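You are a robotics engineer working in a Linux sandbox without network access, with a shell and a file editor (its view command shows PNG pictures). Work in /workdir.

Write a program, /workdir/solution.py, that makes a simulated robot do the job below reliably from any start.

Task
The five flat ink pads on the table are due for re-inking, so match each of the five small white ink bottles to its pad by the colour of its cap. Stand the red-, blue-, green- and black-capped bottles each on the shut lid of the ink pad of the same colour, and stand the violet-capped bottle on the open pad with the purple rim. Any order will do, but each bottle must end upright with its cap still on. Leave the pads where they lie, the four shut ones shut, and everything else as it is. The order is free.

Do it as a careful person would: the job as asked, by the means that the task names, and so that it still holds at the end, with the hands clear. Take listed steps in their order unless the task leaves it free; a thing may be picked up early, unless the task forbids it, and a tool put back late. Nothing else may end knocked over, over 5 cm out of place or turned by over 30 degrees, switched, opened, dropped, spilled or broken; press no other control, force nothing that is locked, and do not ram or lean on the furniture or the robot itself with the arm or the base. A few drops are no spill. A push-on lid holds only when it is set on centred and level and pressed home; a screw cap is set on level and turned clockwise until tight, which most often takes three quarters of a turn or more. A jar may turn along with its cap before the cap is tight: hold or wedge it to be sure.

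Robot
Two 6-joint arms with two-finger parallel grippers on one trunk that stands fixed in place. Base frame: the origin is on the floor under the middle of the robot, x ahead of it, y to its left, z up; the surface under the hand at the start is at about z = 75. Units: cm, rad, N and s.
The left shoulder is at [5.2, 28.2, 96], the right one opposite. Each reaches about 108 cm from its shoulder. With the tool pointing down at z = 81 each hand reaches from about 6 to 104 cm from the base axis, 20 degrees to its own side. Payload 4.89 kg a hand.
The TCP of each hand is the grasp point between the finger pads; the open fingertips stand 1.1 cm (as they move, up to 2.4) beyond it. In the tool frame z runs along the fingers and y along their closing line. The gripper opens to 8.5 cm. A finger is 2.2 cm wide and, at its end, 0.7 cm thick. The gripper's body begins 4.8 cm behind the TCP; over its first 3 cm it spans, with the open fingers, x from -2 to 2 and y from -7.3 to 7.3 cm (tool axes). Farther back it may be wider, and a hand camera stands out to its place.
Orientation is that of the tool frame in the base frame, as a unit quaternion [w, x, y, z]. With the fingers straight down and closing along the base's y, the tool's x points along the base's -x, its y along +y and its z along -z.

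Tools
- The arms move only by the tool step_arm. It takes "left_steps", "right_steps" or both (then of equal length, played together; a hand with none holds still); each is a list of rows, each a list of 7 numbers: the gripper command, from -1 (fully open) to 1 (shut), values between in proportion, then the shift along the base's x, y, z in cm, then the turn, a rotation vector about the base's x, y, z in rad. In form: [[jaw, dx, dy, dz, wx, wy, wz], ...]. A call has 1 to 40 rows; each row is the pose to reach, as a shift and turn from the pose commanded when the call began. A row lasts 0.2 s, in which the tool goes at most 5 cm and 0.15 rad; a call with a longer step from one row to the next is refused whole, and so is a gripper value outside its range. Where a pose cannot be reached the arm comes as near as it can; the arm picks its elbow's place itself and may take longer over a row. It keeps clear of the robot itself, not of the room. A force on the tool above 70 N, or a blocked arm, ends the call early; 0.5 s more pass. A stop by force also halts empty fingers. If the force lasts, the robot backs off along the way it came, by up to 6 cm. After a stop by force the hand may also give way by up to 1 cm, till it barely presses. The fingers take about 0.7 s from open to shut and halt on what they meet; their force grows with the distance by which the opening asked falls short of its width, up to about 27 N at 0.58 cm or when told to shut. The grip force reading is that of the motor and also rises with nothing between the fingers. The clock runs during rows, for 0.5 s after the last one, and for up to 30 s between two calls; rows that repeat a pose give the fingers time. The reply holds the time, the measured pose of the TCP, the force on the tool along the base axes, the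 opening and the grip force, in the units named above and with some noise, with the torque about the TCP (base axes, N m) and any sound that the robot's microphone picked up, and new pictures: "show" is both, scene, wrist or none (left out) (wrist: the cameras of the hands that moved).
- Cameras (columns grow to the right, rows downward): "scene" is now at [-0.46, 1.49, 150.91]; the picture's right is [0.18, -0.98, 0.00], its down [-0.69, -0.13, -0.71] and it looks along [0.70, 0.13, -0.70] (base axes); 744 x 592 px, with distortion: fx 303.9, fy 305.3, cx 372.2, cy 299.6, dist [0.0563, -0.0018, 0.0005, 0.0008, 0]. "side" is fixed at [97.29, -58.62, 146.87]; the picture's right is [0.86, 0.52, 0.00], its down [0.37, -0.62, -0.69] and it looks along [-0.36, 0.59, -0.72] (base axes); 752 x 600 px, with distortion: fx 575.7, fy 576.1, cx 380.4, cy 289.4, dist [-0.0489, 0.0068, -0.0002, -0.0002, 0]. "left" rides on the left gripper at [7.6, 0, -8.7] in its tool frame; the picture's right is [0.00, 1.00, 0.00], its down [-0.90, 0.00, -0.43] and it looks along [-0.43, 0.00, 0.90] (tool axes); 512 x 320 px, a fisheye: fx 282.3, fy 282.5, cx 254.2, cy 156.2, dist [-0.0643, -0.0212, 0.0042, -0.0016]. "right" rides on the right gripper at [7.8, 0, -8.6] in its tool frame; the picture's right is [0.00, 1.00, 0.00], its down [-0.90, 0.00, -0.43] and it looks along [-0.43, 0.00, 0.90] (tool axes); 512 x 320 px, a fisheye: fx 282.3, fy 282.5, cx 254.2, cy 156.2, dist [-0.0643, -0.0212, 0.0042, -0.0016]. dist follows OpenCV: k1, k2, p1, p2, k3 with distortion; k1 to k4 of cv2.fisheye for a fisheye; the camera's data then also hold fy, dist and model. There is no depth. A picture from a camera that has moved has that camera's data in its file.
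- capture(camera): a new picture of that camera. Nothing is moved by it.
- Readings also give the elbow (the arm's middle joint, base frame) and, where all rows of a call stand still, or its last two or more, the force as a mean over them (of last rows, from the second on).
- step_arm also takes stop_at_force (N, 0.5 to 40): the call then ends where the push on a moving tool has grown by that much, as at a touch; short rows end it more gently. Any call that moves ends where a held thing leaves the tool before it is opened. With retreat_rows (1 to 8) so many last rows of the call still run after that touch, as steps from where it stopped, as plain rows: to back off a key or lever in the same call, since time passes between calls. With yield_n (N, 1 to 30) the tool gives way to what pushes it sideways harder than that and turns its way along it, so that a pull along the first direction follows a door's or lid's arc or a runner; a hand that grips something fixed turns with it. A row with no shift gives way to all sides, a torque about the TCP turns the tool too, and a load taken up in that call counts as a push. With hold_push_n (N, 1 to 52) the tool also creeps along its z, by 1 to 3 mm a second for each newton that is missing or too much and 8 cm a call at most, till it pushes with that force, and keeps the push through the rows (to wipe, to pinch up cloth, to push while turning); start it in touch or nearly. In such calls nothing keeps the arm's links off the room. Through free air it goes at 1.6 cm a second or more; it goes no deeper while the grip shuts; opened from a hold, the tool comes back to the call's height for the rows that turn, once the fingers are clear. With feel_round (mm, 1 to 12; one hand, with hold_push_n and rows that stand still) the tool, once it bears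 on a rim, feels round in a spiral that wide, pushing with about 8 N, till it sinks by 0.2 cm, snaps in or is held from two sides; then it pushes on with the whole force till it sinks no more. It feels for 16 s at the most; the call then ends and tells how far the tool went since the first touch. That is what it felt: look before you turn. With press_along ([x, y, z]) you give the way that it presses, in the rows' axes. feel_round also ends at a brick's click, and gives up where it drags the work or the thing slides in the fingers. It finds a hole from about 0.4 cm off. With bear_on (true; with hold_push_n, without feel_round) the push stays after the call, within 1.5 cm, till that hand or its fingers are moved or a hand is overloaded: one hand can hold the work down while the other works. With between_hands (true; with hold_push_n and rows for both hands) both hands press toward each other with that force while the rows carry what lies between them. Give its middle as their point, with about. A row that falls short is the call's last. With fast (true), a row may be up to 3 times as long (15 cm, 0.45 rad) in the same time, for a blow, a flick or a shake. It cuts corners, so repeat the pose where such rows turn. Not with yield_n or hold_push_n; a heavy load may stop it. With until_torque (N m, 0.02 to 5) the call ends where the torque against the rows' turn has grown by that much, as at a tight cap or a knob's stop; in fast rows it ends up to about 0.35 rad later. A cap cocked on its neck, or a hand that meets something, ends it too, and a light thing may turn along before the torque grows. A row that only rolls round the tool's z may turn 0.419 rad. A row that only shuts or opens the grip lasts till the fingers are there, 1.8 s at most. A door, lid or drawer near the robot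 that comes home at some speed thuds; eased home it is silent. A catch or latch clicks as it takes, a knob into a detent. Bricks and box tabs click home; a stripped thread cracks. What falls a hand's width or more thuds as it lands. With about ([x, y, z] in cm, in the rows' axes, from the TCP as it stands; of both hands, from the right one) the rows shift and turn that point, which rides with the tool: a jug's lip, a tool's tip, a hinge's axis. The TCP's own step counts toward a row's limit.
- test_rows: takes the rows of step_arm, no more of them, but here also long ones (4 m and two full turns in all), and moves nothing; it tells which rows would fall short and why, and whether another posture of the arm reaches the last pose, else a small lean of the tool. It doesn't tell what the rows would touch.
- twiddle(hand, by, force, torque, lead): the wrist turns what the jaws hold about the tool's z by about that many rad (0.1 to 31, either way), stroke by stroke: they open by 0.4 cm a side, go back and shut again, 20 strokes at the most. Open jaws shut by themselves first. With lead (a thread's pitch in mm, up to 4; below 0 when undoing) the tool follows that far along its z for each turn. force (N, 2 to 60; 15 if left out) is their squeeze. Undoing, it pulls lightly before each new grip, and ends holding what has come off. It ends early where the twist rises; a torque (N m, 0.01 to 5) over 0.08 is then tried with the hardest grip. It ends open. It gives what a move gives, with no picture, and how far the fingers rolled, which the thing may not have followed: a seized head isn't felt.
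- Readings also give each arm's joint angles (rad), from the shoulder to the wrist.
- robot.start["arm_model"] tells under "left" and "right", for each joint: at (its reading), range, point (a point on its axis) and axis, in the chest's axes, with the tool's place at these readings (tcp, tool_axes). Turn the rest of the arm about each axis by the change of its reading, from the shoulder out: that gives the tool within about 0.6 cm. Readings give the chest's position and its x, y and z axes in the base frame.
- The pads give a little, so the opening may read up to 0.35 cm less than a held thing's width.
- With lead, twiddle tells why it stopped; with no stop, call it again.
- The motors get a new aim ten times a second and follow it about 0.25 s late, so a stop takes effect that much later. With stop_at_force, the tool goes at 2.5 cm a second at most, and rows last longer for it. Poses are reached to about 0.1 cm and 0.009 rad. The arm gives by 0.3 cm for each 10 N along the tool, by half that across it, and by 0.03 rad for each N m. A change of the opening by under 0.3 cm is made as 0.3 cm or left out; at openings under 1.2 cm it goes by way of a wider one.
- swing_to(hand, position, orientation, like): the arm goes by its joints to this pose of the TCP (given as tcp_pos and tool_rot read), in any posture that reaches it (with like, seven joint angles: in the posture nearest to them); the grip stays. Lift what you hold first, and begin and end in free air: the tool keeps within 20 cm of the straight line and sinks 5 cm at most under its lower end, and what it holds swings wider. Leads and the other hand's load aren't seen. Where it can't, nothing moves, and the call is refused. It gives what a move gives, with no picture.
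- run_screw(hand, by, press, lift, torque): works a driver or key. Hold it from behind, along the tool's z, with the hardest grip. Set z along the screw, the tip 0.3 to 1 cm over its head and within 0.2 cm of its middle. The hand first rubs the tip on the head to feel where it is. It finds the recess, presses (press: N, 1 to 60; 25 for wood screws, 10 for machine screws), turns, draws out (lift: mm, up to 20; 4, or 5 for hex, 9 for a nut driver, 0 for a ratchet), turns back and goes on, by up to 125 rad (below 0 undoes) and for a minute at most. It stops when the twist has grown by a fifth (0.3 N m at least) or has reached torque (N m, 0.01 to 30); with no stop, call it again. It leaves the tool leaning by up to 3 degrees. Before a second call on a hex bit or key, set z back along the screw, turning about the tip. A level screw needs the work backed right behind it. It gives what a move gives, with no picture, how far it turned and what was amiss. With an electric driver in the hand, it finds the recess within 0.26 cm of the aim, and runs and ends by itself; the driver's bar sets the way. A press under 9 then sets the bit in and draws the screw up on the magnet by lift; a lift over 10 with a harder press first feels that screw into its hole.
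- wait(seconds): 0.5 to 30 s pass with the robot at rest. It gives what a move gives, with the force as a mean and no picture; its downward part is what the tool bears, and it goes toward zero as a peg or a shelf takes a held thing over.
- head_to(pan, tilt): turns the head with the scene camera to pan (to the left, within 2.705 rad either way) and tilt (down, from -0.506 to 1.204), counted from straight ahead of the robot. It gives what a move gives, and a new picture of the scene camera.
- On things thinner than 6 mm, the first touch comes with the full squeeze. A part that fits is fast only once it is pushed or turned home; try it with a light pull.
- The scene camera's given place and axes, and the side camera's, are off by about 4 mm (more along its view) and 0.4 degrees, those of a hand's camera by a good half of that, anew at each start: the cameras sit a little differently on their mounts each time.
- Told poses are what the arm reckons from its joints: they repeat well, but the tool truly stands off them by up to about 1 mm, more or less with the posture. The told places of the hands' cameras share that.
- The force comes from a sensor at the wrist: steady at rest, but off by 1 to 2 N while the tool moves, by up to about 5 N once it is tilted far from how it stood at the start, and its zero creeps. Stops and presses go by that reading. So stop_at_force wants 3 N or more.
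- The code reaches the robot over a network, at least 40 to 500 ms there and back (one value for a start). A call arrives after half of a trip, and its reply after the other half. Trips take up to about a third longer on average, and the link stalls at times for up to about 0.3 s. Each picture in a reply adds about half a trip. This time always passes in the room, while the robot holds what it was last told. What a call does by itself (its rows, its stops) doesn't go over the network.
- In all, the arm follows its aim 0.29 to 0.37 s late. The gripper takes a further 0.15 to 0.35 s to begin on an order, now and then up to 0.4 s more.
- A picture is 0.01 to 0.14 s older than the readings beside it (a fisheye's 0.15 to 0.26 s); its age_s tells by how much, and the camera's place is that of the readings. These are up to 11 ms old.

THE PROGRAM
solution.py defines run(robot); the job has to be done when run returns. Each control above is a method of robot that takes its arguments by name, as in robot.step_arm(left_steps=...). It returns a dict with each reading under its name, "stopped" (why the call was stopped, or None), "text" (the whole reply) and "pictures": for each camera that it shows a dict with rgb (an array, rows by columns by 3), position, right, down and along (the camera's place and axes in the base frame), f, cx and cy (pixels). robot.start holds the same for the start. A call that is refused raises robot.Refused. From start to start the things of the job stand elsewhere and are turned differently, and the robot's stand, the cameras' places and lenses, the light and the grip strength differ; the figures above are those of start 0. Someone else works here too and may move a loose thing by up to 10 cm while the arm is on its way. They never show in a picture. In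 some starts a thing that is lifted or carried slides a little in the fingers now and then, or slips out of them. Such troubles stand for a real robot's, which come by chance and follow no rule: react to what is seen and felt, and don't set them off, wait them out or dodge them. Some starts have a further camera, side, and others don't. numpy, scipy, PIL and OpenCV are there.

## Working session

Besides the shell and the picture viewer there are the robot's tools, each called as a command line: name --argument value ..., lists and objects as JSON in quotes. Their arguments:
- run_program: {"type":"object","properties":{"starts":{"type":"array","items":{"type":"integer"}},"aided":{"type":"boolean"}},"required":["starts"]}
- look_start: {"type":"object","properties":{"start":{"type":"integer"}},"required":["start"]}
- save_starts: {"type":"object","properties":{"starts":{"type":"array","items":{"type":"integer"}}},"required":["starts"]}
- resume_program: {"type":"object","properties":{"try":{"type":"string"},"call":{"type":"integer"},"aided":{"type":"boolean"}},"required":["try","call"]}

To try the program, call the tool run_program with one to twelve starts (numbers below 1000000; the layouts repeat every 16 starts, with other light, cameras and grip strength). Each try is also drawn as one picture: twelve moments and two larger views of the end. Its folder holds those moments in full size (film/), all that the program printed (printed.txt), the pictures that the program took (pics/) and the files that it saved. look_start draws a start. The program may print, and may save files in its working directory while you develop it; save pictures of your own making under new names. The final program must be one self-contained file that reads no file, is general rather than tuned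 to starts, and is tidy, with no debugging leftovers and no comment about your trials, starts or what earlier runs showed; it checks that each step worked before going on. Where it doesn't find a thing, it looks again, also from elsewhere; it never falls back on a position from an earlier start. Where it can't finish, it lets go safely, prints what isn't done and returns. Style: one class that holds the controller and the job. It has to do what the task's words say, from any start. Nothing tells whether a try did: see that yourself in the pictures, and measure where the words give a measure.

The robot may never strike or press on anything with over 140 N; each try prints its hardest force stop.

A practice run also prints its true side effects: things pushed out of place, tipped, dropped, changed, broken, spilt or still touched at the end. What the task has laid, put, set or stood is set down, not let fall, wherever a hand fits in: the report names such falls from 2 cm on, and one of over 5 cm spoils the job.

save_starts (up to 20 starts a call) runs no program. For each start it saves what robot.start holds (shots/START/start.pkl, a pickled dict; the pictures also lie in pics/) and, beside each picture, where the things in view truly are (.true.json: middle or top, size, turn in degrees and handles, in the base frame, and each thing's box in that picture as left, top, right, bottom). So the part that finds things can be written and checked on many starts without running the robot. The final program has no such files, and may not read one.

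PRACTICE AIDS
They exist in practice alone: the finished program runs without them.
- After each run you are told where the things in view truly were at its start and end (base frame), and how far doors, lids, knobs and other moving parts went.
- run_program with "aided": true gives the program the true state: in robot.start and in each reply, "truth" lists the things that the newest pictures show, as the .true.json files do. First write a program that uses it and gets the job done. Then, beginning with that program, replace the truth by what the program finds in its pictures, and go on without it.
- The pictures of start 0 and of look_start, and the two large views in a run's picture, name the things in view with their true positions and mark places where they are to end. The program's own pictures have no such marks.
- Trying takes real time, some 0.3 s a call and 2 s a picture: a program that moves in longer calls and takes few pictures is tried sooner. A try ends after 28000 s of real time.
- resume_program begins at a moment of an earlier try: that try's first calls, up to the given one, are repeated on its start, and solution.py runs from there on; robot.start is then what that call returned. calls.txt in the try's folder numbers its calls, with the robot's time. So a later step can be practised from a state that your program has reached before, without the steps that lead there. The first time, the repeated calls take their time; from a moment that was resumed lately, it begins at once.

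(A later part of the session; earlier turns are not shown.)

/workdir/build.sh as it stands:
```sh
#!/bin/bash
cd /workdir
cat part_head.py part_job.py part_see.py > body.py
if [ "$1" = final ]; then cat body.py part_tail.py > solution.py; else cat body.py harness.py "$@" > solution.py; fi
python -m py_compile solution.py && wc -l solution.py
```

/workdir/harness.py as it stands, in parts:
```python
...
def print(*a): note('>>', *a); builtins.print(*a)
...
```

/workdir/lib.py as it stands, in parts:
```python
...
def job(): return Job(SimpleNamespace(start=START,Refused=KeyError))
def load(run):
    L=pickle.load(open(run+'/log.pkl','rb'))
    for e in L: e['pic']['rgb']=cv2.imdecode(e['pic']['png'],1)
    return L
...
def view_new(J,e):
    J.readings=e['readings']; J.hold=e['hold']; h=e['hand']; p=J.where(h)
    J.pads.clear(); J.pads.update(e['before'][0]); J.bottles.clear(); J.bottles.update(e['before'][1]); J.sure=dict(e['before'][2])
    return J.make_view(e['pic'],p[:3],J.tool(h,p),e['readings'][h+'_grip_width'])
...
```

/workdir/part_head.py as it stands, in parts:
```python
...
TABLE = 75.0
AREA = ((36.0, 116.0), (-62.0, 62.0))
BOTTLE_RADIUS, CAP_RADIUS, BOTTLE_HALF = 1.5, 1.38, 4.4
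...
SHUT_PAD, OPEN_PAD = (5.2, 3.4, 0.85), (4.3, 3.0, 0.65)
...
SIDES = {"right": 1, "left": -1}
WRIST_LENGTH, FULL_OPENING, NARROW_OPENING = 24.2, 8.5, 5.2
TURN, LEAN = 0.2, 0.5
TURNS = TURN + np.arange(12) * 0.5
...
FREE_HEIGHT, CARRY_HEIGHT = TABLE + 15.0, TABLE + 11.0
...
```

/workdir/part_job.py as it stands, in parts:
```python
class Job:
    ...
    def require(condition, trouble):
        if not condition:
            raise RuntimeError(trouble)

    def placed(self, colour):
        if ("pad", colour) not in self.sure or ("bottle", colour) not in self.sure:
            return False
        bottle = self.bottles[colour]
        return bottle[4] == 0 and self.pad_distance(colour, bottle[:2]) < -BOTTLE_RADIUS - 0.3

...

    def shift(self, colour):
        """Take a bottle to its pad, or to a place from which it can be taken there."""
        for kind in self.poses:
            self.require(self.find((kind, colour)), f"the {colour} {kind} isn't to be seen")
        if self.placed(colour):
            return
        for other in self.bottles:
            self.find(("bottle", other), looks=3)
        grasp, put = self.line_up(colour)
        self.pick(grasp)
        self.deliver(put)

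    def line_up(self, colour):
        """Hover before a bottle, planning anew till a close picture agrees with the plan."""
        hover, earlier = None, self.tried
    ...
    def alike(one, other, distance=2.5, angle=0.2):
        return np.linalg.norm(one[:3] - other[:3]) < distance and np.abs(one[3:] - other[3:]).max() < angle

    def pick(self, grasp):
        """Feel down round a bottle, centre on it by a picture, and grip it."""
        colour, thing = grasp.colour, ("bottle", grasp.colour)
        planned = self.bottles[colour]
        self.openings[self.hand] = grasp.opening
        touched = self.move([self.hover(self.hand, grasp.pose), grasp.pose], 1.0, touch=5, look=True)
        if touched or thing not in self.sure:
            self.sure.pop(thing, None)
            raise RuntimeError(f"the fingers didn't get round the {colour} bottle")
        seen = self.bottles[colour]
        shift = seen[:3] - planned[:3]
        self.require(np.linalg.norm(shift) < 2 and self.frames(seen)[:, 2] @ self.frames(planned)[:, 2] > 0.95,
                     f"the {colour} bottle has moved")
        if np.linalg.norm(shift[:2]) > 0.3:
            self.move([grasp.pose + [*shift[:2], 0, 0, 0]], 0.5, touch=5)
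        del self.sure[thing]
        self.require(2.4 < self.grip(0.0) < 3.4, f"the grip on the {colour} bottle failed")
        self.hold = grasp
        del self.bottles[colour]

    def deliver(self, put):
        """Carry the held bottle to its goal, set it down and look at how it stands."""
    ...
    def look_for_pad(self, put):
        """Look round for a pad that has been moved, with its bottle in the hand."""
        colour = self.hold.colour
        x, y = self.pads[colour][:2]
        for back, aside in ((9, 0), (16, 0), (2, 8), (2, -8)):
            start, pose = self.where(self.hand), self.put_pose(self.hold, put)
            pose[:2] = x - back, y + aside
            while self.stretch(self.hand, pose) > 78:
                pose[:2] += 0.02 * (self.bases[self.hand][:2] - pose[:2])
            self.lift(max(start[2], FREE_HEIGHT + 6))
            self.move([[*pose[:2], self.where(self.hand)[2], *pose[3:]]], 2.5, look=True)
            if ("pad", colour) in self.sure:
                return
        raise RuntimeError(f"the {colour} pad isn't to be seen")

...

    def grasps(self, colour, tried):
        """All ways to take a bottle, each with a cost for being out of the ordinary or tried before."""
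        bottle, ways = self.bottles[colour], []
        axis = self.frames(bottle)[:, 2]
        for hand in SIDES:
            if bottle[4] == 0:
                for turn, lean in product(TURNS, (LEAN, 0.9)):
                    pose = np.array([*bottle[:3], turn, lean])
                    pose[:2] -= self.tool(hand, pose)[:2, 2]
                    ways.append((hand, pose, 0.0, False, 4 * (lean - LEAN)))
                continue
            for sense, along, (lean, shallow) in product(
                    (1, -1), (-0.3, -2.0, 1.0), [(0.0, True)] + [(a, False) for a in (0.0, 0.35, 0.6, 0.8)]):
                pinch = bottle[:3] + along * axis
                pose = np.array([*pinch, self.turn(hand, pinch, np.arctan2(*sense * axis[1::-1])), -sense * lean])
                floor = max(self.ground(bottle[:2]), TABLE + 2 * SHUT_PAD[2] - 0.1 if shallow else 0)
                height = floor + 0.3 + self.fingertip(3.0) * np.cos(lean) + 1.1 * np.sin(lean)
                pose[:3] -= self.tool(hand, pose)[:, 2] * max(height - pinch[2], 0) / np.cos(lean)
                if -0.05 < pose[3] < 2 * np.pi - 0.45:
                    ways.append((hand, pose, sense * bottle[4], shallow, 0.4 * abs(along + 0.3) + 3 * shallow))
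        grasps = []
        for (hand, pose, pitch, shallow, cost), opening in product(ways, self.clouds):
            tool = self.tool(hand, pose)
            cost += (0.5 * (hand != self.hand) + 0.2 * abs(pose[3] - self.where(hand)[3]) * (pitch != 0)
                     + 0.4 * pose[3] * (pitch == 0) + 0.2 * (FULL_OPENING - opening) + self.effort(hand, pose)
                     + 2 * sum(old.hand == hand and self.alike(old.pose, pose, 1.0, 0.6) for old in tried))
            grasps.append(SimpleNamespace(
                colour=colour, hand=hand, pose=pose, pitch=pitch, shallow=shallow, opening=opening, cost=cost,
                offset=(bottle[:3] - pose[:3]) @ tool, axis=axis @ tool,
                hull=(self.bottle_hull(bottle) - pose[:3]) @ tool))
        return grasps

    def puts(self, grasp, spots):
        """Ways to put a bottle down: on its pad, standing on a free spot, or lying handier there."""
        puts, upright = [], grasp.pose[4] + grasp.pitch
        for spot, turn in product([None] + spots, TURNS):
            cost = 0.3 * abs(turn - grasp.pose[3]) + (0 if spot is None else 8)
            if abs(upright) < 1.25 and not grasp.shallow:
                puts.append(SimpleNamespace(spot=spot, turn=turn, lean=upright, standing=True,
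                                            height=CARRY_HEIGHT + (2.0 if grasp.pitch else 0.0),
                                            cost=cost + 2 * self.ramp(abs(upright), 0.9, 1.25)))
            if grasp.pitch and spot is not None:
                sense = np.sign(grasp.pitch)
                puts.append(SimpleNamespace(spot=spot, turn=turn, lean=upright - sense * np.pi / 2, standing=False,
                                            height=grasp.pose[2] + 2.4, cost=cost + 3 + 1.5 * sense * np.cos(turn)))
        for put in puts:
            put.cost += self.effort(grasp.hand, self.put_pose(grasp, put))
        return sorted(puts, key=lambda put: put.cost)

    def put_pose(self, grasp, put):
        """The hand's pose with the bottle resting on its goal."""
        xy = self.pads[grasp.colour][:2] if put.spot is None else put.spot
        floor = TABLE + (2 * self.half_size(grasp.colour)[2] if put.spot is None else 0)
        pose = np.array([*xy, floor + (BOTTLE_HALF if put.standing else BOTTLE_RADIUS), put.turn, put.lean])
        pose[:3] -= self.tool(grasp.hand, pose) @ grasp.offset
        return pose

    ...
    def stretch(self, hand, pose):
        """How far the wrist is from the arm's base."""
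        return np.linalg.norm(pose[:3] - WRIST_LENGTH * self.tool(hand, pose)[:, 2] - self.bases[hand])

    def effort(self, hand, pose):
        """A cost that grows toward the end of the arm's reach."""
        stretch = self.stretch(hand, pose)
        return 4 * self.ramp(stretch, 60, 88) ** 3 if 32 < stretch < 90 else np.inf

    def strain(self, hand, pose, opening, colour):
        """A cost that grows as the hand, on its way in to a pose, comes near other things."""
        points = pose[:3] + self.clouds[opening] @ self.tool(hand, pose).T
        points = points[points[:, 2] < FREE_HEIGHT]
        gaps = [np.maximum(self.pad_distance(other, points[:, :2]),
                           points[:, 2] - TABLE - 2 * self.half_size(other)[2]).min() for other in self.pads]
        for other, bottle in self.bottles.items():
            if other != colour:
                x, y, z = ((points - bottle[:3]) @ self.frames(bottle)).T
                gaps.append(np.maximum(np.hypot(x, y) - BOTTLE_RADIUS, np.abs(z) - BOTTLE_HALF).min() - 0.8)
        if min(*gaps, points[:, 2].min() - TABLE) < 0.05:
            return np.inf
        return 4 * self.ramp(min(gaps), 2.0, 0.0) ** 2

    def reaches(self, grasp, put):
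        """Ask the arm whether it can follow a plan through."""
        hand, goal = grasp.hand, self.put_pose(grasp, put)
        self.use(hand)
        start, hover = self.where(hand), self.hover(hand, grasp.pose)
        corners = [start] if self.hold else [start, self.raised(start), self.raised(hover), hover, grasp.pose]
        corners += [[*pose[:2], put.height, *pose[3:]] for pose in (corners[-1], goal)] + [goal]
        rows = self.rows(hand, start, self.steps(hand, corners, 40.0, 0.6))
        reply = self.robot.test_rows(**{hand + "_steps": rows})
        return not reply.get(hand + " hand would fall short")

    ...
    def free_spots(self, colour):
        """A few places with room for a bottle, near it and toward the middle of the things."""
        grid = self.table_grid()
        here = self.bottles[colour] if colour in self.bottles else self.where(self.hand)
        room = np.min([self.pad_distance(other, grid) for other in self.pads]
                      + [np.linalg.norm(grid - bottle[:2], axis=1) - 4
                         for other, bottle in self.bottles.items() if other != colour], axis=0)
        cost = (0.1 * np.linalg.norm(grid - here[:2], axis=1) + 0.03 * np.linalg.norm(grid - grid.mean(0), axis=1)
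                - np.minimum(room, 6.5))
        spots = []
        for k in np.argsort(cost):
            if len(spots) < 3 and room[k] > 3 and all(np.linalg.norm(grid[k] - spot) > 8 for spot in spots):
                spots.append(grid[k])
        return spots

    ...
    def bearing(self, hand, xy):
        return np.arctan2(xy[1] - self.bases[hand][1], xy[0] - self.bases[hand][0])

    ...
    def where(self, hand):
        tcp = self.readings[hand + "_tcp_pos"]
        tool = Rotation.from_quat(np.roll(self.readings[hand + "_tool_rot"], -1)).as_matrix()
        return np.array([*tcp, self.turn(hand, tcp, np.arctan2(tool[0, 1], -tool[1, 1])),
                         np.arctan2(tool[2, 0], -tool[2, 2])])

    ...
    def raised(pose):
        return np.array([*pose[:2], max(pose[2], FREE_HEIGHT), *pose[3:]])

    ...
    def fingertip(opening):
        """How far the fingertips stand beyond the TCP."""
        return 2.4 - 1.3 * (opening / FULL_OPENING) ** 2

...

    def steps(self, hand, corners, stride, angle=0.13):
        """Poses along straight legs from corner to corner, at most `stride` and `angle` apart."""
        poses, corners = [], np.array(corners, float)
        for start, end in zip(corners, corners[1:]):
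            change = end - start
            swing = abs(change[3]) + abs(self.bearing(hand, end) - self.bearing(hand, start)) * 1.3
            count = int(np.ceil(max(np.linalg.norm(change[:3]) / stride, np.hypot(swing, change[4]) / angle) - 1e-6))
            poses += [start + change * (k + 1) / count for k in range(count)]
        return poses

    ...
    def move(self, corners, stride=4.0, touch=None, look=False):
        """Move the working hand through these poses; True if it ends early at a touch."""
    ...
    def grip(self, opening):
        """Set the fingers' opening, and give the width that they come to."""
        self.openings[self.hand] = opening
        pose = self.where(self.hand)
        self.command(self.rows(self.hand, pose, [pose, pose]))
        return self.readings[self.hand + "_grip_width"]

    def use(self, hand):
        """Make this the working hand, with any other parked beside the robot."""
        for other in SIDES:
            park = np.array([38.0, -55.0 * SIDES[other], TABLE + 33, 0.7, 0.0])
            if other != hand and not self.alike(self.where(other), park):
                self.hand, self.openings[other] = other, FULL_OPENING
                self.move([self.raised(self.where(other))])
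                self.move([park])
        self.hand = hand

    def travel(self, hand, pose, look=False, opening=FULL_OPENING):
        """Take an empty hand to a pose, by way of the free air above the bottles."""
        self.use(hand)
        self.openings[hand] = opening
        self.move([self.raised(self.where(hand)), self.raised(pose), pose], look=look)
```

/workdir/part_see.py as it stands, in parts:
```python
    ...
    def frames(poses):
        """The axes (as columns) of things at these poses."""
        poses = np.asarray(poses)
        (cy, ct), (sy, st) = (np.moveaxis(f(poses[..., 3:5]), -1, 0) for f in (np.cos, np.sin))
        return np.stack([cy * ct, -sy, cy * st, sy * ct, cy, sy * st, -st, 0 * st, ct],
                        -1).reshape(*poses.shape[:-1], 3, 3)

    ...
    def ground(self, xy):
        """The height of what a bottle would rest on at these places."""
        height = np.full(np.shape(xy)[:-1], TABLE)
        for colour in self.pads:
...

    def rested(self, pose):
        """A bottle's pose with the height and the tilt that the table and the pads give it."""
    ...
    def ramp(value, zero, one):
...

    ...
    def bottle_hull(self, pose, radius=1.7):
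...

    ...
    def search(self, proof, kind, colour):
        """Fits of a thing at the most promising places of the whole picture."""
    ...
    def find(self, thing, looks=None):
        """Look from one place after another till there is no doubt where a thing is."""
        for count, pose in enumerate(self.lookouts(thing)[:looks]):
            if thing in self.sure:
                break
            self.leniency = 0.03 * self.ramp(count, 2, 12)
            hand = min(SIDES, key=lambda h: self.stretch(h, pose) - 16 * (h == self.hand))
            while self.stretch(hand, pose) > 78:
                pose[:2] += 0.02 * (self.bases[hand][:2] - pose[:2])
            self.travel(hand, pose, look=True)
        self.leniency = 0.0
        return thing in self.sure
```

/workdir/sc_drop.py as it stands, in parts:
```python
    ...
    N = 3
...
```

```bash
cd /workdir; cp part_job.py part_job_v1.py; cat > ed.py <<'E'
def sub(f,a,b):
    s=open(f).read(); assert s.count(a)==1,(f,a,s.count(a)); open(f,'w').write(s.replace(a,b))
def meth(f,name,new):
    import re
    s=open(f).read(); m=re.search(r'(    @\w+\n)?    def %s\(.*?(?=\n    (@|def |# ---)|\Z)'%name,s,re.S); assert m,name
    open(f,'w').write(s[:m.start()]+(new.strip('\n')+'\n' if new else '')+s[m.end()+(0 if new else 1):])
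E
python - <<'E'
from ed import *
J='part_job.py'
meth(J,'shift','''
    def shift(self, colour):
        """Make room round a bottle, and take it to its pad or to a place that is handier for that."""
        for kind in self.poses:
            self.require(self.find((kind, colour)), f"the {colour} {kind} isn't to be seen")
        if self.placed(colour):
            return
        for other in list(self.bottles):
            self.find(("bottle", other), looks=3)
        for taken in self.blockers(colour) + [colour]:
            grasp, put = self.line_up(taken, aside=taken != colour)
            self.pick(grasp)
            self.deliver(put)
''')
meth(J,'line_up','''
    def line_up(self, colour, aside):
        """Hover before a bottle, planning anew till a close picture agrees with the plan."""
        hover, earlier = None, self.tried
        for _ in range(6):
            self.require(("bottle", colour) in self.sure, f"the {colour} bottle isn't where it was")
            grasp, put = self.choose(self.grasps(colour, earlier), aside)
            self.tried = earlier + [grasp]
            last, hover = hover, self.hover(grasp.hand, grasp.pose)
            if last is not None and grasp.hand == self.hand and self.alike(last, hover):
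                return grasp, put
            self.travel(grasp.hand, hover, look=True, opening=grasp.opening)
        raise RuntimeError(f"the {colour} bottle doesn't keep still")
''')
meth(J,'pick','''
    def pick(self, grasp):
        """Feel down round a bottle, centre on it by a picture, and grip it."""
        colour, planned = grasp.colour, self.bottles[grasp.colour]
        self.openings[self.hand] = grasp.opening
        touched = self.move([self.hover(self.hand, grasp.pose), grasp.pose], 1.0, touch=5, look=True)
        self.sure.pop(("bottle", colour), None)
        self.require(not touched, f"the fingers didn't get round the {colour} bottle")
        seen = self.bottles[colour]
        shift = seen[:3] - planned[:3]
        self.require(np.linalg.norm(shift) < 2 and self.frames(seen)[:, 2] @ self.frames(planned)[:, 2] > 0.95,
                     f"the {colour} bottle has moved")
        if np.linalg.norm(shift[:2]) > 0.3:
            self.move([grasp.pose + [*shift[:2], 0, 0, 0]], 0.5, touch=5)
        self.require(2.4 < self.grip(0.0) < 3.3, f"the grip on the {colour} bottle failed")
        self.hold = grasp
        del self.bottles[colour]
''')
sub(J,'''            pose[:2] = x - back, y + aside
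            while self.stretch(self.hand, pose) > 78:
                pose[:2] += 0.02 * (self.bases[self.hand][:2] - pose[:2])
''','''            pose = self.drawn_in(self.hand, [x - back, y + aside, *pose[2:]])
''')
meth(J,'choose','''
    def blockers(self, colour):
        """The nearest other bottles, as many as have to go before this one can be moved."""
        bottle, grasps, gone = self.bottles[colour], self.grasps(colour, []), {}
        others = sorted(set(self.bottles) - {colour}, key=lambda c: np.linalg.norm(self.bottles[c][:2] - bottle[:2]))
        while not (plans := self.plans(grasps)) and others:
            other = others.pop(0)
            gone[other] = self.bottles.pop(other)
        self.bottles.update(gone)
        return list(gone) if plans else []

    def choose(self, grasps, aside):
        """The easiest plan that the arm says it can follow."""
        for _, grasp, put in self.plans(grasps, aside):
            if self.reaches(grasp, put):
                return grasp, put
        raise RuntimeError(f"there is no way to move the {grasps[0].colour} bottle")

    def plans(self, grasps, aside=False, count=6):
        """The easiest pairs of a grasp and a way to put down, each with its cost."""
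        colour, strains, plans, bound = grasps[0].colour, {}, [], np.inf
        spots = self.free_spots(colour) + ([] if aside else [None])

        def strain(hand, pose, opening):
            key = (hand, opening, *np.round(pose, 1))
            if key not in strains:
                strains[key] = self.strain(hand, pose, opening, colour)
            return strains[key]

        for grasp in sorted(grasps, key=lambda grasp: grasp.cost):
            cost = grasp.cost
            if cost < bound and not self.hold:
                cost += strain(grasp.hand, grasp.pose, grasp.opening)
            for put in self.puts(grasp, spots) if cost < bound else ():
                total = cost + put.cost
                if total < bound:
                    total += strain(grasp.hand, self.put_pose(grasp, put), NARROW_OPENING)
                if total < bound:
                    plans = sorted(plans + [(total, grasp, put)], key=lambda plan: plan[0])[:count]
                    bound = plans[-1][0] if len(plans) == count else np.inf
        return plans
''')
meth(J,'grasps','''
    def grasps(self, colour, tried):
        """All ways to take a bottle, each with a cost for being out of the ordinary or tried before."""
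        grasps, bottle = [], self.bottles[colour]
        for hand in SIDES:
            for pose, held, pitch, shallow, opening, cost in (
                    self.lying_grips if bottle[4] else self.standing_grips)(hand, bottle):
                tool = self.tool(hand, pose)
                cost += (self.effort(hand, pose) + 0.5 * (hand != self.hand) + 0.2 * (FULL_OPENING - opening)
                         + 2 * sum(old.hand == hand and self.alike(old.pose, pose, 1.0, 0.6) for old in tried))
                grasps.append(SimpleNamespace(
                    colour=colour, hand=hand, pose=pose, pitch=pitch, shallow=shallow, opening=opening, cost=cost,
                    offset=(held[:3] - pose[:3]) @ tool, axis=self.frames(held)[:, 2] @ tool,
                    hull=(self.bottle_hull(held) - pose[:3]) @ tool))
        return grasps

    def standing_grips(self, hand, bottle):
        """Grips round the middle, a little short of the axis so that the palm clears the cap."""
        for turn, lean, opening in product(TURNS, (LEAN, 0.85), self.clouds):
            pose = np.array([*bottle[:3], turn, lean])
            pose[:2] -= self.tool(hand, pose)[:2, 2]
            yield pose, bottle, 0.0, False, opening, 4 * (lean - LEAN) + 0.4 * turn

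    def lying_grips(self, hand, bottle):
        """Grips just clear of the ground, or shallow ones that clear a pad; skewed ones turn the bottle."""
        for sense, along, (lean, shallow), (skew, opening) in product(
                (1, -1), (-0.3, -2.0, 1.0), [(0.0, True)] + [(lean, False) for lean in (0.0, 0.35, 0.6, 0.8)],
                [(0.0, NARROW_OPENING)] + [(skew, FULL_OPENING) for skew in (0.0, -0.45, 0.45)]):
            pinch = bottle[:3] + along * self.frames(bottle)[:, 2]
            held = bottle + [0, 0, 0, skew, 0]
            held[:3] = pinch - along * self.frames(held)[:, 2]
            pose = np.array([*pinch, self.turn(hand, pinch, held[3] + np.pi * (sense < 0)), -sense * lean])
            floor = max(self.ground(bottle[:2]), TABLE + 2 * SHUT_PAD[2] - 0.1 if shallow else 0)
            height = floor + 0.3 + self.fingertip(3.0) * np.cos(lean) + 1.1 * np.sin(lean)
            pose[:3] -= self.tool(hand, pose)[:, 2] * max(height - pinch[2], 0) / np.cos(lean)
            if -0.05 < pose[3] < 2 * np.pi - 0.45:
                yield (pose, held, sense * bottle[4], shallow, opening,
                       0.4 * abs(along + 0.3) + 3 * shallow + 12 * abs(skew) + 0.2 * abs(pose[3] - self.where(hand)[3]))
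''')
meth(J,'puts','''
    def puts(self, grasp, spots):
        """Ways to put a bottle down: standing on its pad (no spot) or on a spot, or lying handier there."""
        puts, upright, sense = [], grasp.pose[4] + grasp.pitch, np.sign(grasp.pitch)
        for spot, turn in product(spots, TURNS):
            cost = 0.3 * abs(turn - grasp.pose[3]) + (0 if spot is None else 8)
            if abs(upright) < 1.05 and not grasp.shallow:
                puts.append(SimpleNamespace(spot=spot, turn=turn, lean=upright, standing=True,
                                            height=CARRY_HEIGHT + 2.0 * abs(sense),
                                            cost=cost + self.ramp(abs(upright), 0.85, 1.05)))
            if sense and spot is not None:
                puts.append(SimpleNamespace(spot=spot, turn=turn, lean=upright - sense * np.pi / 2, standing=False,
                                            height=grasp.pose[2] + 2.4 + 8 * abs(grasp.pose[4]),
                                            cost=cost + 3 + 1.5 * sense * np.cos(turn)))
        for put in puts:
            put.cost += self.effort(grasp.hand, self.put_pose(grasp, put))
        return sorted(puts, key=lambda put: put.cost)
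''')
sub(J,'''    def effort(self, hand, pose):''','''    def drawn_in(self, hand, pose):
        """A pose, shifted toward the arm's base as far as it takes to be in easy reach."""
        pose = np.array(pose, float)
        while self.stretch(hand, pose) > 78:
            pose[:2] += 0.02 * (self.bases[hand][:2] - pose[:2])
        return pose

    def effort(self, hand, pose):''')
sub(J,'''        points = pose[:3] + self.clouds[opening] @ self.tool(hand, pose).T
''','''        points = np.vstack([pose[:3] + self.clouds[opening] @ self.tool(hand, pose).T,
                            self.wrist_cloud(hand, pose), self.wrist_cloud(hand, self.hover(hand, pose))])
''')
sub(J,'''        corners = [start] if self.hold else [start, self.raised(start), self.raised(hover), hover, grasp.pose]
''','''        corners = [start] if self.hold else [start, *self.flight(hand, hover), grasp.pose]
''')
sub(J,"np.linalg.norm(grid - bottle[:2], axis=1) - 4","np.linalg.norm(grid - bottle[:2], axis=1) - 6")
sub(J,'''    def steps(self, hand''','''    def wrist_cloud(self, hand, pose):
        """Points under the wrist's first joint, which hangs low where the hand leans outward."""
        ahead = self.tool(hand, pose)[:, 2]
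        wrist = pose[:3] - WRIST_LENGTH * ahead
        plane = self.frames([0, 0, 0, self.bearing(hand, wrist) - 0.2 * SIDES[hand], 0])
        pitch = np.arctan2(ahead @ plane[:, 0], -ahead[2])
        housing = np.array(list(product(range(-6, 7, 3), -SIDES[hand] * np.arange(-6, 20, 3), [-6])))
        return wrist + (housing - WRIST_LINK * np.array([np.cos(pitch), 0, np.sin(pitch)])) @ plane.T

    def flight(self, hand, goal):
        """Corners of an empty hand's way above the bottles; it makes a wide turn upright, half way."""
        start, end = self.raised(self.where(hand)), self.raised(goal)
        middle = self.drawn_in(hand, (start + end) * [0.5, 0.5, 0.5, 0, 0])
        turns = (start[3], end[3]) if abs(end[3] - start[3]) > 1.2 else ()
        return [start, *(middle + [0, 0, 0, turn, 0] for turn in turns), end, goal]

    def steps(self, hand''')
sub(J,'''                self.move([self.raised(self.where(other))])
                self.move([park])
''','''                self.move(self.flight(other, park))
''')
sub(J,"self.move([self.raised(self.where(hand)), self.raised(pose), pose], look=look)","self.move(self.flight(hand, pose), look=look)")
sub('part_see.py','''            while self.stretch(hand, pose) > 78:
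                pose[:2] += 0.02 * (self.bases[hand][:2] - pose[:2])
            self.travel(hand, pose, look=True)
''','''            self.travel(hand, self.drawn_in(hand, pose), look=True)
''')
sub('part_head.py',"WRIST_LENGTH, FULL_OPENING, NARROW_OPENING = 24.2, 8.5, 5.2\n","WRIST_LENGTH, WRIST_LINK = 24.2, 10.0\nFULL_OPENING, NARROW_OPENING = 8.5, 5.2\n")
sub('part_head.py',"AREA = ((36.0,","AREA = ((40.0,")
E
./build.sh sc_drop.py
cat > t13.py <<'E'
from lib import *
import time
for a in sys.argv[1:]:
    run,i,c=a.split(':'); L=load('runs/'+run); e=L[int(i)]; J=job(); view_new(J,e); J.pads.update(e['after'][0]); J.bottles.update(e['after'][1]); J.hand=e['hand']; J.hold=None
    for x in L:
        for k in (0,1):
            for cc,p in x['after'][k].items(): J.landmarks.setdefault((k,cc),p[:2])
    t=time.time(); b=J.blockers(c); print(a,J.bottles[c],'blockers',b,'%.1fs'%(time.time()-t))
    for o in b:
        P=J.plans(J.grasps(o,[]),True); tot,g,p=P[0]; print('   aside',o,'%.1f'%tot,g.hand,g.pose,p.spot,p.turn); J.bottles[o]=J.rested(np.array([*p.spot,0,0,0]))
    t=time.time()
    for tot,g,p in J.plans(J.grasps(c,[]))[:2]: print('   %.1f'%tot,g.hand,g.pose,g.opening,g.shallow,p.spot,'%.1f %.2f'%(p.turn,p.lean),p.standing,'%.1fs'%(time.time()-t))
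E
python t13.py 008_start25:4:violet 008_start25:72:red 008_start27:19:blue 008_start26:30:green 008_start26:42:red 008_start25:1:violet
```

```text
1013 solution.py
008_start25:4:violet [62.93 -5.24 76.5   5.47  1.57] blockers [] 0.3s
   19.2 right [61.55 -3.79 77.54  4.42 -0.  ] 8.5 False [ 73. -29.] 3.2 0.00 False 0.3s
   19.3 right [61.55 -3.79 77.54  4.42 -0.  ] 8.5 False [ 73. -29.] 3.7 0.00 False 0.3s
008_start25:72:red [76.7   2.78 76.5   0.15  1.57] blockers ['blue'] 0.3s
   aside blue 8.6 left [74.47  9.83 81.1   0.2   0.5 ] [64. 10.] 0.2
   20.2 right [76.4   2.73 79.14  2.73  0.  ] 8.5 True [ 67. -17.] 5.7 0.00 False 0.2s
   20.3 right [76.4   2.73 79.14  2.73  0.  ] 8.5 True [ 76. -23.] 0.2 0.00 False 0.2s
008_start27:19:blue [95.3   0.37 76.5   1.45  1.57] blockers [] 0.1s
   10.7 left [94.88  1.19 77.65  0.8   0.8 ] 8.5 False None 2.7 -0.77 True 0.1s
   11.0 left [94.88  1.19 77.65  0.8   0.8 ] 8.5 False None 3.7 -0.77 True 0.1s
008_start26:30:green [63.34 -2.83 76.5   5.02  1.57] blockers [] 0.4s
   15.9 right [63.64 -3.78 77.54  4.44 -0.  ] 5.2 False [58. 10.] 3.2 0.00 False 0.4s
   15.9 left [63.64 -3.78 77.54  0.59 -0.  ] 5.2 False [58. 10.] 2.7 0.00 False 0.4s
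008_start26:42:red [64.71 -1.93 77.53  0.68  1.33] blockers [] 0.4s
   8.4 left [63.41 -2.98 77.78  1.79  0.35] 8.5 False None 2.7 -0.98 True 0.4s
   8.6 left [63.41 -2.98 77.78  1.79  0.35] 8.5 False None 3.2 -0.98 True 0.4s
008_start25:1:violet [60.14  2.24 79.4   0.    0.  ] blockers [] 0.1s
   2.3 right [60.06  1.77 79.4   0.7   0.5 ] 8.5 False None 0.2 0.50 True 0.1s
   2.5 right [60.06  1.77 79.4   0.7   0.5 ] 8.5 False None 0.7 0.50 True 0.1s
```

run_program --starts '[25,27,28,29,30,31]' --aided true

```text
start 25: the program ran to its end; ended at 307 s after 123 calls; force stops 0; side effects: violet inker was dropped, not set down; picture: runs/009_start25/film.png
truly, at the start (base frame, cm): roll-on pad ink middle [60.0, -10.0, 79.2], turned -90.0 degrees; hinged ink pad middle [69.5, 24.4, 75.6], turned -28.0 degrees; roll-on pad ink middle [60.0, -22.0, 79.2], turned -90.0 degrees; hinged ink pad middle [74.7, 9.4, 75.6], turned 95.0 degrees; roll-on pad ink middle [60.0, 26.0, 79.2], turned -90.0 degrees; hinged ink pad middle [76.7, -8.9, 75.6], turned -29.0 degrees; roll-on pad ink middle [60.0, 14.0, 79.2], turned -90.0 degrees; hinged ink pad middle [62.2, -32.2, 75.6], turned 89.0 degrees; roll-on pad ink middle [60.0, 2.0, 79.2], turned -90.0 degrees; stamp pad middle [89.4, -20.4, 75.7], turned 93.0 degrees; ink bottle cap middle [60.0, 26.0, 82.5], turned -90.0 degrees; ink bottle cap middle [60.0, 14.0, 82.5], turned -90.0 degrees; ink bottle cap middle [60.0, -22.0, 82.5], turned -90.0 degrees; ink bottle cap middle [60.0, -10.0, 82.5], turned -90.0 degrees; ink bottle cap middle [60.0, 2.0, 82.5], turned -90.0 degrees; red ink pad lid middle [69.5, 24.3, 76.4], turned to -0.0 degrees (shut 0.0, open 125.0)
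truly, at the end (base frame, cm): roll-on pad ink middle [69.3, 24.1, 80.9], turned -2.0 degrees; hinged ink pad middle [69.5, 24.4, 75.6], turned -28.0 degrees; roll-on pad ink middle [74.7, 9.4, 80.9], turned -104.0 degrees; hinged ink pad middle [74.7, 9.4, 75.6], turned 95.0 degrees; roll-on pad ink middle [76.8, -9.0, 80.9], turned -108.0 degrees; hinged ink pad middle [76.7, -8.9, 75.6], turned -29.0 degrees; roll-on pad ink middle [62.1, -32.1, 80.9], turned -141.0 degrees; hinged ink pad middle [62.2, -32.2, 75.6], turned 89.0 degrees; roll-on pad ink middle [102.2, -15.5, 76.5], turned -74.0 degrees; stamp pad middle [89.4, -20.4, 75.7], turned 93.0 degrees; ink bottle cap middle [62.1, -32.1, 84.1], turned -141.0 degrees
truly, parts that move: red ink pad lid turns from 0 (shut) to 125 (open) degrees: -0 at the start, -0 to -0 on the way, -0 at the end; blue ink pad lid turns from 0 (shut) to 125 (open) degrees: -0 at the start, -0 to -0 on the way, -0 at the end; black ink pad lid turns from 0 (shut) to 125 (open) degrees: -0 at the start, -0 to -0 on the way, -0 at the end; green ink pad lid turns from 0 (shut) to 125 (open) degrees: -0 at the start, -0 to -0 on the way, -0 at the end
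Setback: the violet bottle was dropped
Setback: there is no way to move the violet bottle
Setback: there is no way to move the violet bottle
Setback: there is no way to move the violet bottle
Setback: the black bottle slipped from the fingers
Setback: the red bottle was dropped
Setback: row 1 steps farther than a row can; nothing moved
Setback: row 1 steps farther than a row can; nothing moved
Setback: row 1 steps farther than a row can; nothing moved
Setback: there is no way to move the violet bottle
Setback: there is no way to move the violet bottle
Setback: there is no way to move the violet bottle
Setback: there is no way to move the violet bottle
Not on its pad: the bottle for violet.

start 27: the program ran to its end; ended at 416 s after 145 calls; force stops 0; side effects: none; picture: runs/009_start27/film.png
truly, at the start (base frame, cm): roll-on pad ink middle [65.0, -10.0, 79.2], turned -90.0 degrees; hinged ink pad middle [76.0, 27.2, 75.6], turned 19.0 degrees; roll-on pad ink middle [65.0, -22.0, 79.2], turned -90.0 degrees; hinged ink pad middle [83.2, 5.2, 75.6], turned 84.0 degrees; roll-on pad ink middle [65.0, 26.0, 79.2], turned -90.0 degrees; hinged ink pad middle [77.4, -10.5, 75.6], turned 32.0 degrees; roll-on pad ink middle [65.0, 14.0, 79.2], turned -90.0 degrees; hinged ink pad middle [76.0, -34.8, 75.6], turned 142.0 degrees; roll-on pad ink middle [65.0, 2.0, 79.2], turned -90.0 degrees; stamp pad middle [89.6, -15.4, 75.7], turned -92.0 degrees; ink bottle cap middle [65.0, 14.0, 82.5], turned -90.0 degrees; ink bottle cap middle [65.0, 26.0, 82.5], turned -90.0 degrees; ink bottle cap middle [65.0, -22.0, 82.5], turned -90.0 degrees; ink bottle cap middle [65.0, 2.0, 82.5], turned -90.0 degrees; ink bottle cap middle [65.0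, -10.0, 82.5], turned -90.0 degrees; black ink pad lid middle [76.0, -34.8, 76.4], turned to -0.0 degrees (shut 0.0, open 125.0)
truly, at the end (base frame, cm): roll-on pad ink middle [75.9, 27.4, 80.9], turned -59.0 degrees; hinged ink pad middle [76.0, 27.2, 75.6], turned 19.0 degrees; roll-on pad ink middle [84.3, 4.8, 80.9], turned -138.0 degrees; hinged ink pad middle [84.5, 4.9, 75.6], turned 78.0 degrees; roll-on pad ink middle [77.8, -10.7, 80.9], turned -69.0 degrees; hinged ink pad middle [77.6, -10.6, 75.6], turned 34.0 degrees; roll-on pad ink middle [75.8, -34.4, 80.9], turned -132.0 degrees; hinged ink pad middle [76.0, -34.8, 75.6], turned 142.0 degrees; roll-on pad ink middle [89.5, -15.1, 80.4], turned 71.0 degrees; stamp pad middle [89.6, -15.4, 75.7], turned -92.0 degrees
truly, parts that move: black ink pad lid turns from 0 (shut) to 125 (open) degrees: -0 at the start, -0 to -0 on the way, -0 at the end; red ink pad lid turns from 0 (shut) to 125 (open) degrees: -0 at the start, -0 to -0 on the way, -0 at the end; blue ink pad lid turns from 0 (shut) to 125 (open) degrees: -0 at the start, -0 to -0 on the way, -0 at the end; green ink pad lid turns from 0 (shut) to 125 (open) degrees: -0 at the start, -0 to -0 on the way, -0 at the end
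Setback: the violet bottle was dropped
Setback: the blue bottle was dropped
Setback: the green bottle slipped from the fingers
Setback: the green bottle slipped from the fingers
Setback: the green bottle slipped from the fingers
All five bottles stand on their pads.

start 28: the program ran to its end; ended at 279 s after 106 calls; force stops 0; side effects: none; picture: runs/009_start28/film.png
truly, at the start (base frame, cm): roll-on pad ink middle [65.0, -10.0, 79.2], turned -90.0 degrees; hinged ink pad middle [75.9, 33.2, 75.6], turned -61.0 degrees; roll-on pad ink middle [65.0, -22.0, 79.2], turned -90.0 degrees; hinged ink pad middle [82.2, 7.6, 75.6], turned -79.0 degrees; roll-on pad ink middle [65.0, 26.0, 79.2], turned -90.0 degrees; hinged ink pad middle [81.0, -6.6, 75.6], turned 88.0 degrees; roll-on pad ink middle [65.0, 14.0, 79.2], turned -90.0 degrees; hinged ink pad middle [76.4, -24.6, 75.6], turned 27.0 degrees; roll-on pad ink middle [65.0, 2.0, 79.2], turned -90.0 degrees; stamp pad middle [99.9, -10.0, 75.7], turned -45.0 degrees; ink bottle cap middle [65.0, 14.0, 82.5], turned -90.0 degrees; ink bottle cap middle [65.0, -22.0, 82.5], turned -90.0 degrees; ink bottle cap middle [65.0, 26.0, 82.5], turned -90.0 degrees; ink bottle cap middle [65.0, 2.0, 82.5], turned -90.0 degrees; ink bottle cap middle [65.0, -10.0, 82.5], turned -90.0 degrees; black ink pad lid middle [76.4, -24.7, 76.4], turned to -0.0 degrees (shut 0.0, open 125.0)
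truly, at the end (base frame, cm): roll-on pad ink middle [76.0, 33.0, 80.9], turned -40.0 degrees; hinged ink pad middle [75.9, 33.2, 75.6], turned -61.0 degrees; roll-on pad ink middle [82.4, 7.6, 80.9], turned -87.0 degrees; hinged ink pad middle [82.2, 7.6, 75.6], turned -79.0 degrees; roll-on pad ink middle [80.9, -6.7, 80.9], turned -116.0 degrees; hinged ink pad middle [81.0, -6.6, 75.6], turned 88.0 degrees; roll-on pad ink middle [76.5, -24.2, 80.9], turned -67.0 degrees; hinged ink pad middle [76.4, -24.6, 75.6], turned 27.0 degrees; roll-on pad ink middle [99.5, -9.6, 80.4], turned -136.0 degrees; stamp pad middle [99.9, -10.0, 75.7], turned -45.0 degrees
truly, parts that move: black ink pad lid turns from 0 (shut) to 125 (open) degrees: -0 at the start, -0 to -0 on the way, -0 at the end; red ink pad lid turns from 0 (shut) to 125 (open) degrees: -0 at the start, -0 to -0 on the way, -0 at the end; blue ink pad lid turns from 0 (shut) to 125 (open) degrees: -0 at the start, -0 to -0 on the way, -0 at the end; green ink pad lid turns from 0 (shut) to 125 (open) degrees: -0 at the start, -0 to -0 on the way, -0 at the end
Setback: the blue bottle was dropped
Setback: the black bottle was dropped
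Setback: the red bottle was dropped
All five bottles stand on their pads.

start 29: the program ran to its end; ended at 299 s after 115 calls; force stops 0; side effects: none; picture: runs/009_start29/film.png
truly, at the start (base frame, cm): roll-on pad ink middle [55.0, -10.0, 79.2], turned -90.0 degrees; hinged ink pad middle [66.3, 31.5, 75.6], turned 71.0 degrees; roll-on pad ink middle [55.0, -22.0, 79.2], turned -90.0 degrees; hinged ink pad middle [65.3, 9.8, 75.6], turned -3.0 degrees; roll-on pad ink middle [55.0, 26.0, 79.2], turned -90.0 degrees; hinged ink pad middle [66.9, -10.7, 75.6], turned -139.0 degrees; roll-on pad ink middle [55.0, 14.0, 79.2], turned -90.0 degrees; hinged ink pad middle [63.5, -27.7, 75.6], turned 71.0 degrees; roll-on pad ink middle [55.0, 2.0, 79.2], turned -90.0 degrees; stamp pad middle [86.4, -13.2, 75.7], turned 111.0 degrees; ink bottle cap middle [55.0, -22.0, 82.5], turned -90.0 degrees; ink bottle cap middle [55.0, -10.0, 82.5], turned -90.0 degrees; ink bottle cap middle [55.0, 26.0, 82.5], turned -90.0 degrees; ink bottle cap middle [55.0, 14.0, 82.5], turned -90.0 degrees; black ink pad lid middle [63.6, -27.7, 76.4], turned to -0.0 degrees (shut 0.0, open 125.0); red ink pad lid middle [66.4, 31.5, 76.4], turned to -0.0 degrees (shut 0.0, open 125.0)
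truly, at the end (base frame, cm): roll-on pad ink middle [66.2, 31.5, 80.9], turned -127.0 degrees; hinged ink pad middle [66.3, 31.5, 75.6], turned 71.0 degrees; roll-on pad ink middle [65.1, 9.7, 80.9], turned 164.0 degrees; hinged ink pad middle [65.3, 9.8, 75.6], turned -3.0 degrees; roll-on pad ink middle [67.0, -10.5, 80.9], turned -87.0 degrees; hinged ink pad middle [66.9, -10.7, 75.6], turned -139.0 degrees; roll-on pad ink middle [63.2, -27.6, 80.9], turned -125.0 degrees; hinged ink pad middle [63.5, -27.7, 75.6], turned 71.0 degrees; roll-on pad ink middle [86.3, -13.0, 80.4], turned -177.0 degrees; stamp pad middle [86.4, -13.2, 75.7], turned 111.0 degrees; ink bottle cap middle [66.2, 31.5, 84.1], turned -127.0 degrees; ink bottle cap middle [63.2, -27.6, 84.1], turned -125.0 degrees
truly, parts that move: black ink pad lid turns from 0 (shut) to 125 (open) degrees: -0 at the start, -0 to -0 on the way, -0 at the end; red ink pad lid turns from 0 (shut) to 125 (open) degrees: -0 at the start, -0 to -0 on the way, -0 at the end; blue ink pad lid turns from 0 (shut) to 125 (open) degrees: -0 at the start, -0 to -0 on the way, -0 at the end; green ink pad lid turns from 0 (shut) to 125 (open) degrees: -0 at the start, -0 to -0 on the way, -0 at the end
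Setback: the violet bottle was dropped
Setback: row 1 steps farther than a row can; nothing moved
Setback: row 1 steps farther than a row can; nothing moved
Setback: the blue bottle was dropped
Setback: the red bottle was dropped
All five bottles stand on their pads.

start 30: the program ran to its end; ended at 281 s after 148 calls; force stops 0; side effects: none; picture: runs/009_start30/film.png
truly, at the start (base frame, cm): roll-on pad ink middle [65.0, -10.0, 79.2], turned -90.0 degrees; hinged ink pad middle [72.2, 23.7, 75.6], turned -89.0 degrees; roll-on pad ink middle [65.0, -22.0, 79.2], turned -90.0 degrees; hinged ink pad middle [75.6, 8.0, 75.6], turned 125.0 degrees; roll-on pad ink middle [65.0, 26.0, 79.2], turned -90.0 degrees; hinged ink pad middle [81.7, -9.8, 75.6], turned 153.0 degrees; roll-on pad ink middle [65.0, 14.0, 79.2], turned -90.0 degrees; hinged ink pad middle [76.7, -35.7, 75.6], turned 45.0 degrees; roll-on pad ink middle [65.0, 2.0, 79.2], turned -90.0 degrees; stamp pad middle [99.6, -19.6, 75.7], turned -78.0 degrees; ink bottle cap middle [65.0, 14.0, 82.5], turned -90.0 degrees; ink bottle cap middle [65.0, 26.0, 82.5], turned -90.0 degrees; ink bottle cap middle [65.0, -22.0, 82.5], turned -90.0 degrees; ink bottle cap middle [65.0, 2.0, 82.5], turned -90.0 degrees; ink bottle cap middle [65.0, -10.0, 82.5], turned -90.0 degrees; red ink pad lid middle [72.1, 23.7, 76.4], turned to -0.0 degrees (shut 0.0, open 125.0)
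truly, at the end (base frame, cm): roll-on pad ink middle [72.2, 23.9, 80.9], turned -150.0 degrees; hinged ink pad middle [72.2, 23.7, 75.6], turned -89.0 degrees; roll-on pad ink middle [75.7, 7.9, 80.9], turned -73.0 degrees; hinged ink pad middle [75.6, 8.0, 75.6], turned 125.0 degrees; roll-on pad ink middle [81.7, -10.3, 80.9], turned -117.0 degrees; hinged ink pad middle [81.7, -9.7, 75.6], turned 154.0 degrees; roll-on pad ink middle [79.7, -20.2, 76.5], turned -95.0 degrees; hinged ink pad middle [76.7, -35.7, 75.6], turned 45.0 degrees; roll-on pad ink middle [99.5, -19.6, 80.4], turned -113.0 degrees; stamp pad middle [99.6, -19.6, 75.7], turned -78.0 degrees
truly, parts that move: red ink pad lid turns from 0 (shut) to 125 (open) degrees: -0 at the start, -0 to -0 on the way, -0 at the end; blue ink pad lid turns from 0 (shut) to 125 (open) degrees: -0 at the start, -0 to -0 on the way, -0 at the end; green ink pad lid turns from 0 (shut) to 125 (open) degrees: -0 at the start, -0 to -0 on the way, -0 at the end; black ink pad lid turns from 0 (shut) to 125 (open) degrees: -0 at the start, -0 to -0 on the way, -0 at the end
Setback: the right arm fell short
Setback: the black bottle was dropped
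Setback: there is no way to move the black bottle
Setback: there is no way to move the black bottle
Setback: there is no way to move the black bottle
Setback: the red bottle was dropped
Setback: there is no way to move the black bottle
Setback: there is no way to move the black bottle
Setback: there is no way to move the black bottle
Setback: there is no way to move the black bottle
Not on its pad: the bottle for black.

start 31: the program ran to its end; ended at 351 s after 127 calls; force stops 0; side effects: none; picture: runs/009_start31/film.png
truly, at the start (base frame, cm): roll-on pad ink middle [65.0, -10.0, 79.2], turned -90.0 degrees; hinged ink pad middle [80.7, 34.9, 75.6], turned 153.0 degrees; roll-on pad ink middle [65.0, -22.0, 79.2], turned -90.0 degrees; hinged ink pad middle [80.1, 10.9, 75.6], turned 55.0 degrees; roll-on pad ink middle [65.0, 26.0, 79.2], turned -90.0 degrees; hinged ink pad middle [74.0, -9.4, 75.6], turned 154.0 degrees; roll-on pad ink middle [65.0, 14.0, 79.2], turned -90.0 degrees; hinged ink pad middle [80.6, -23.7, 75.6], turned -34.0 degrees; roll-on pad ink middle [65.0, 2.0, 79.2], turned -90.0 degrees; stamp pad middle [98.2, -13.1, 75.7], turned 16.0 degrees; ink bottle cap middle [65.0, -22.0, 82.5], turned -90.0 degrees; ink bottle cap middle [65.0, 26.0, 82.5], turned -90.0 degrees; ink bottle cap middle [65.0, -10.0, 82.5], turned -90.0 degrees; red ink pad lid middle [80.7, 35.0, 76.4], turned to -0.0 degrees (shut 0.0, open 125.0); ink bottle cap middle [65.0, 14.0, 82.5], turned -90.0 degrees; black ink pad lid middle [80.6, -23.8, 76.4], turned to -0.0 degrees (shut 0.0, open 125.0)
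truly, at the end (base frame, cm): roll-on pad ink middle [81.0, 34.7, 80.9], turned -54.0 degrees; hinged ink pad middle [80.7, 34.9, 75.6], turned 153.0 degrees; roll-on pad ink middle [80.3, 10.9, 80.9], turned -73.0 degrees; hinged ink pad middle [80.1, 10.9, 75.6], turned 55.0 degrees; roll-on pad ink middle [74.5, -9.2, 80.9], turned 117.0 degrees; hinged ink pad middle [74.1, -9.5, 75.6], turned 157.0 degrees; roll-on pad ink middle [80.5, -23.4, 80.9], turned -82.0 degrees; hinged ink pad middle [80.6, -23.7, 75.6], turned -34.0 degrees; roll-on pad ink middle [97.8, -13.7, 80.4], turned -138.0 degrees; stamp pad middle [98.2, -13.1, 75.7], turned 16.0 degrees
truly, parts that move: red ink pad lid turns from 0 (shut) to 125 (open) degrees: -0 at the start, -0 to -0 on the way, -0 at the end; black ink pad lid turns from 0 (shut) to 125 (open) degrees: -0 at the start, -0 to -0 on the way, -0 at the end; blue ink pad lid turns from 0 (shut) to 125 (open) degrees: -0 at the start, -0 to -0 on the way, -0 at the end; green ink pad lid turns from 0 (shut) to 125 (open) degrees: -0 at the start, -0 to -0 on the way, -0 at the end
Setback: the violet bottle was dropped
Setback: the black bottle was dropped
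Setback: the green bottle was dropped
All five bottles stand on their pads.
```

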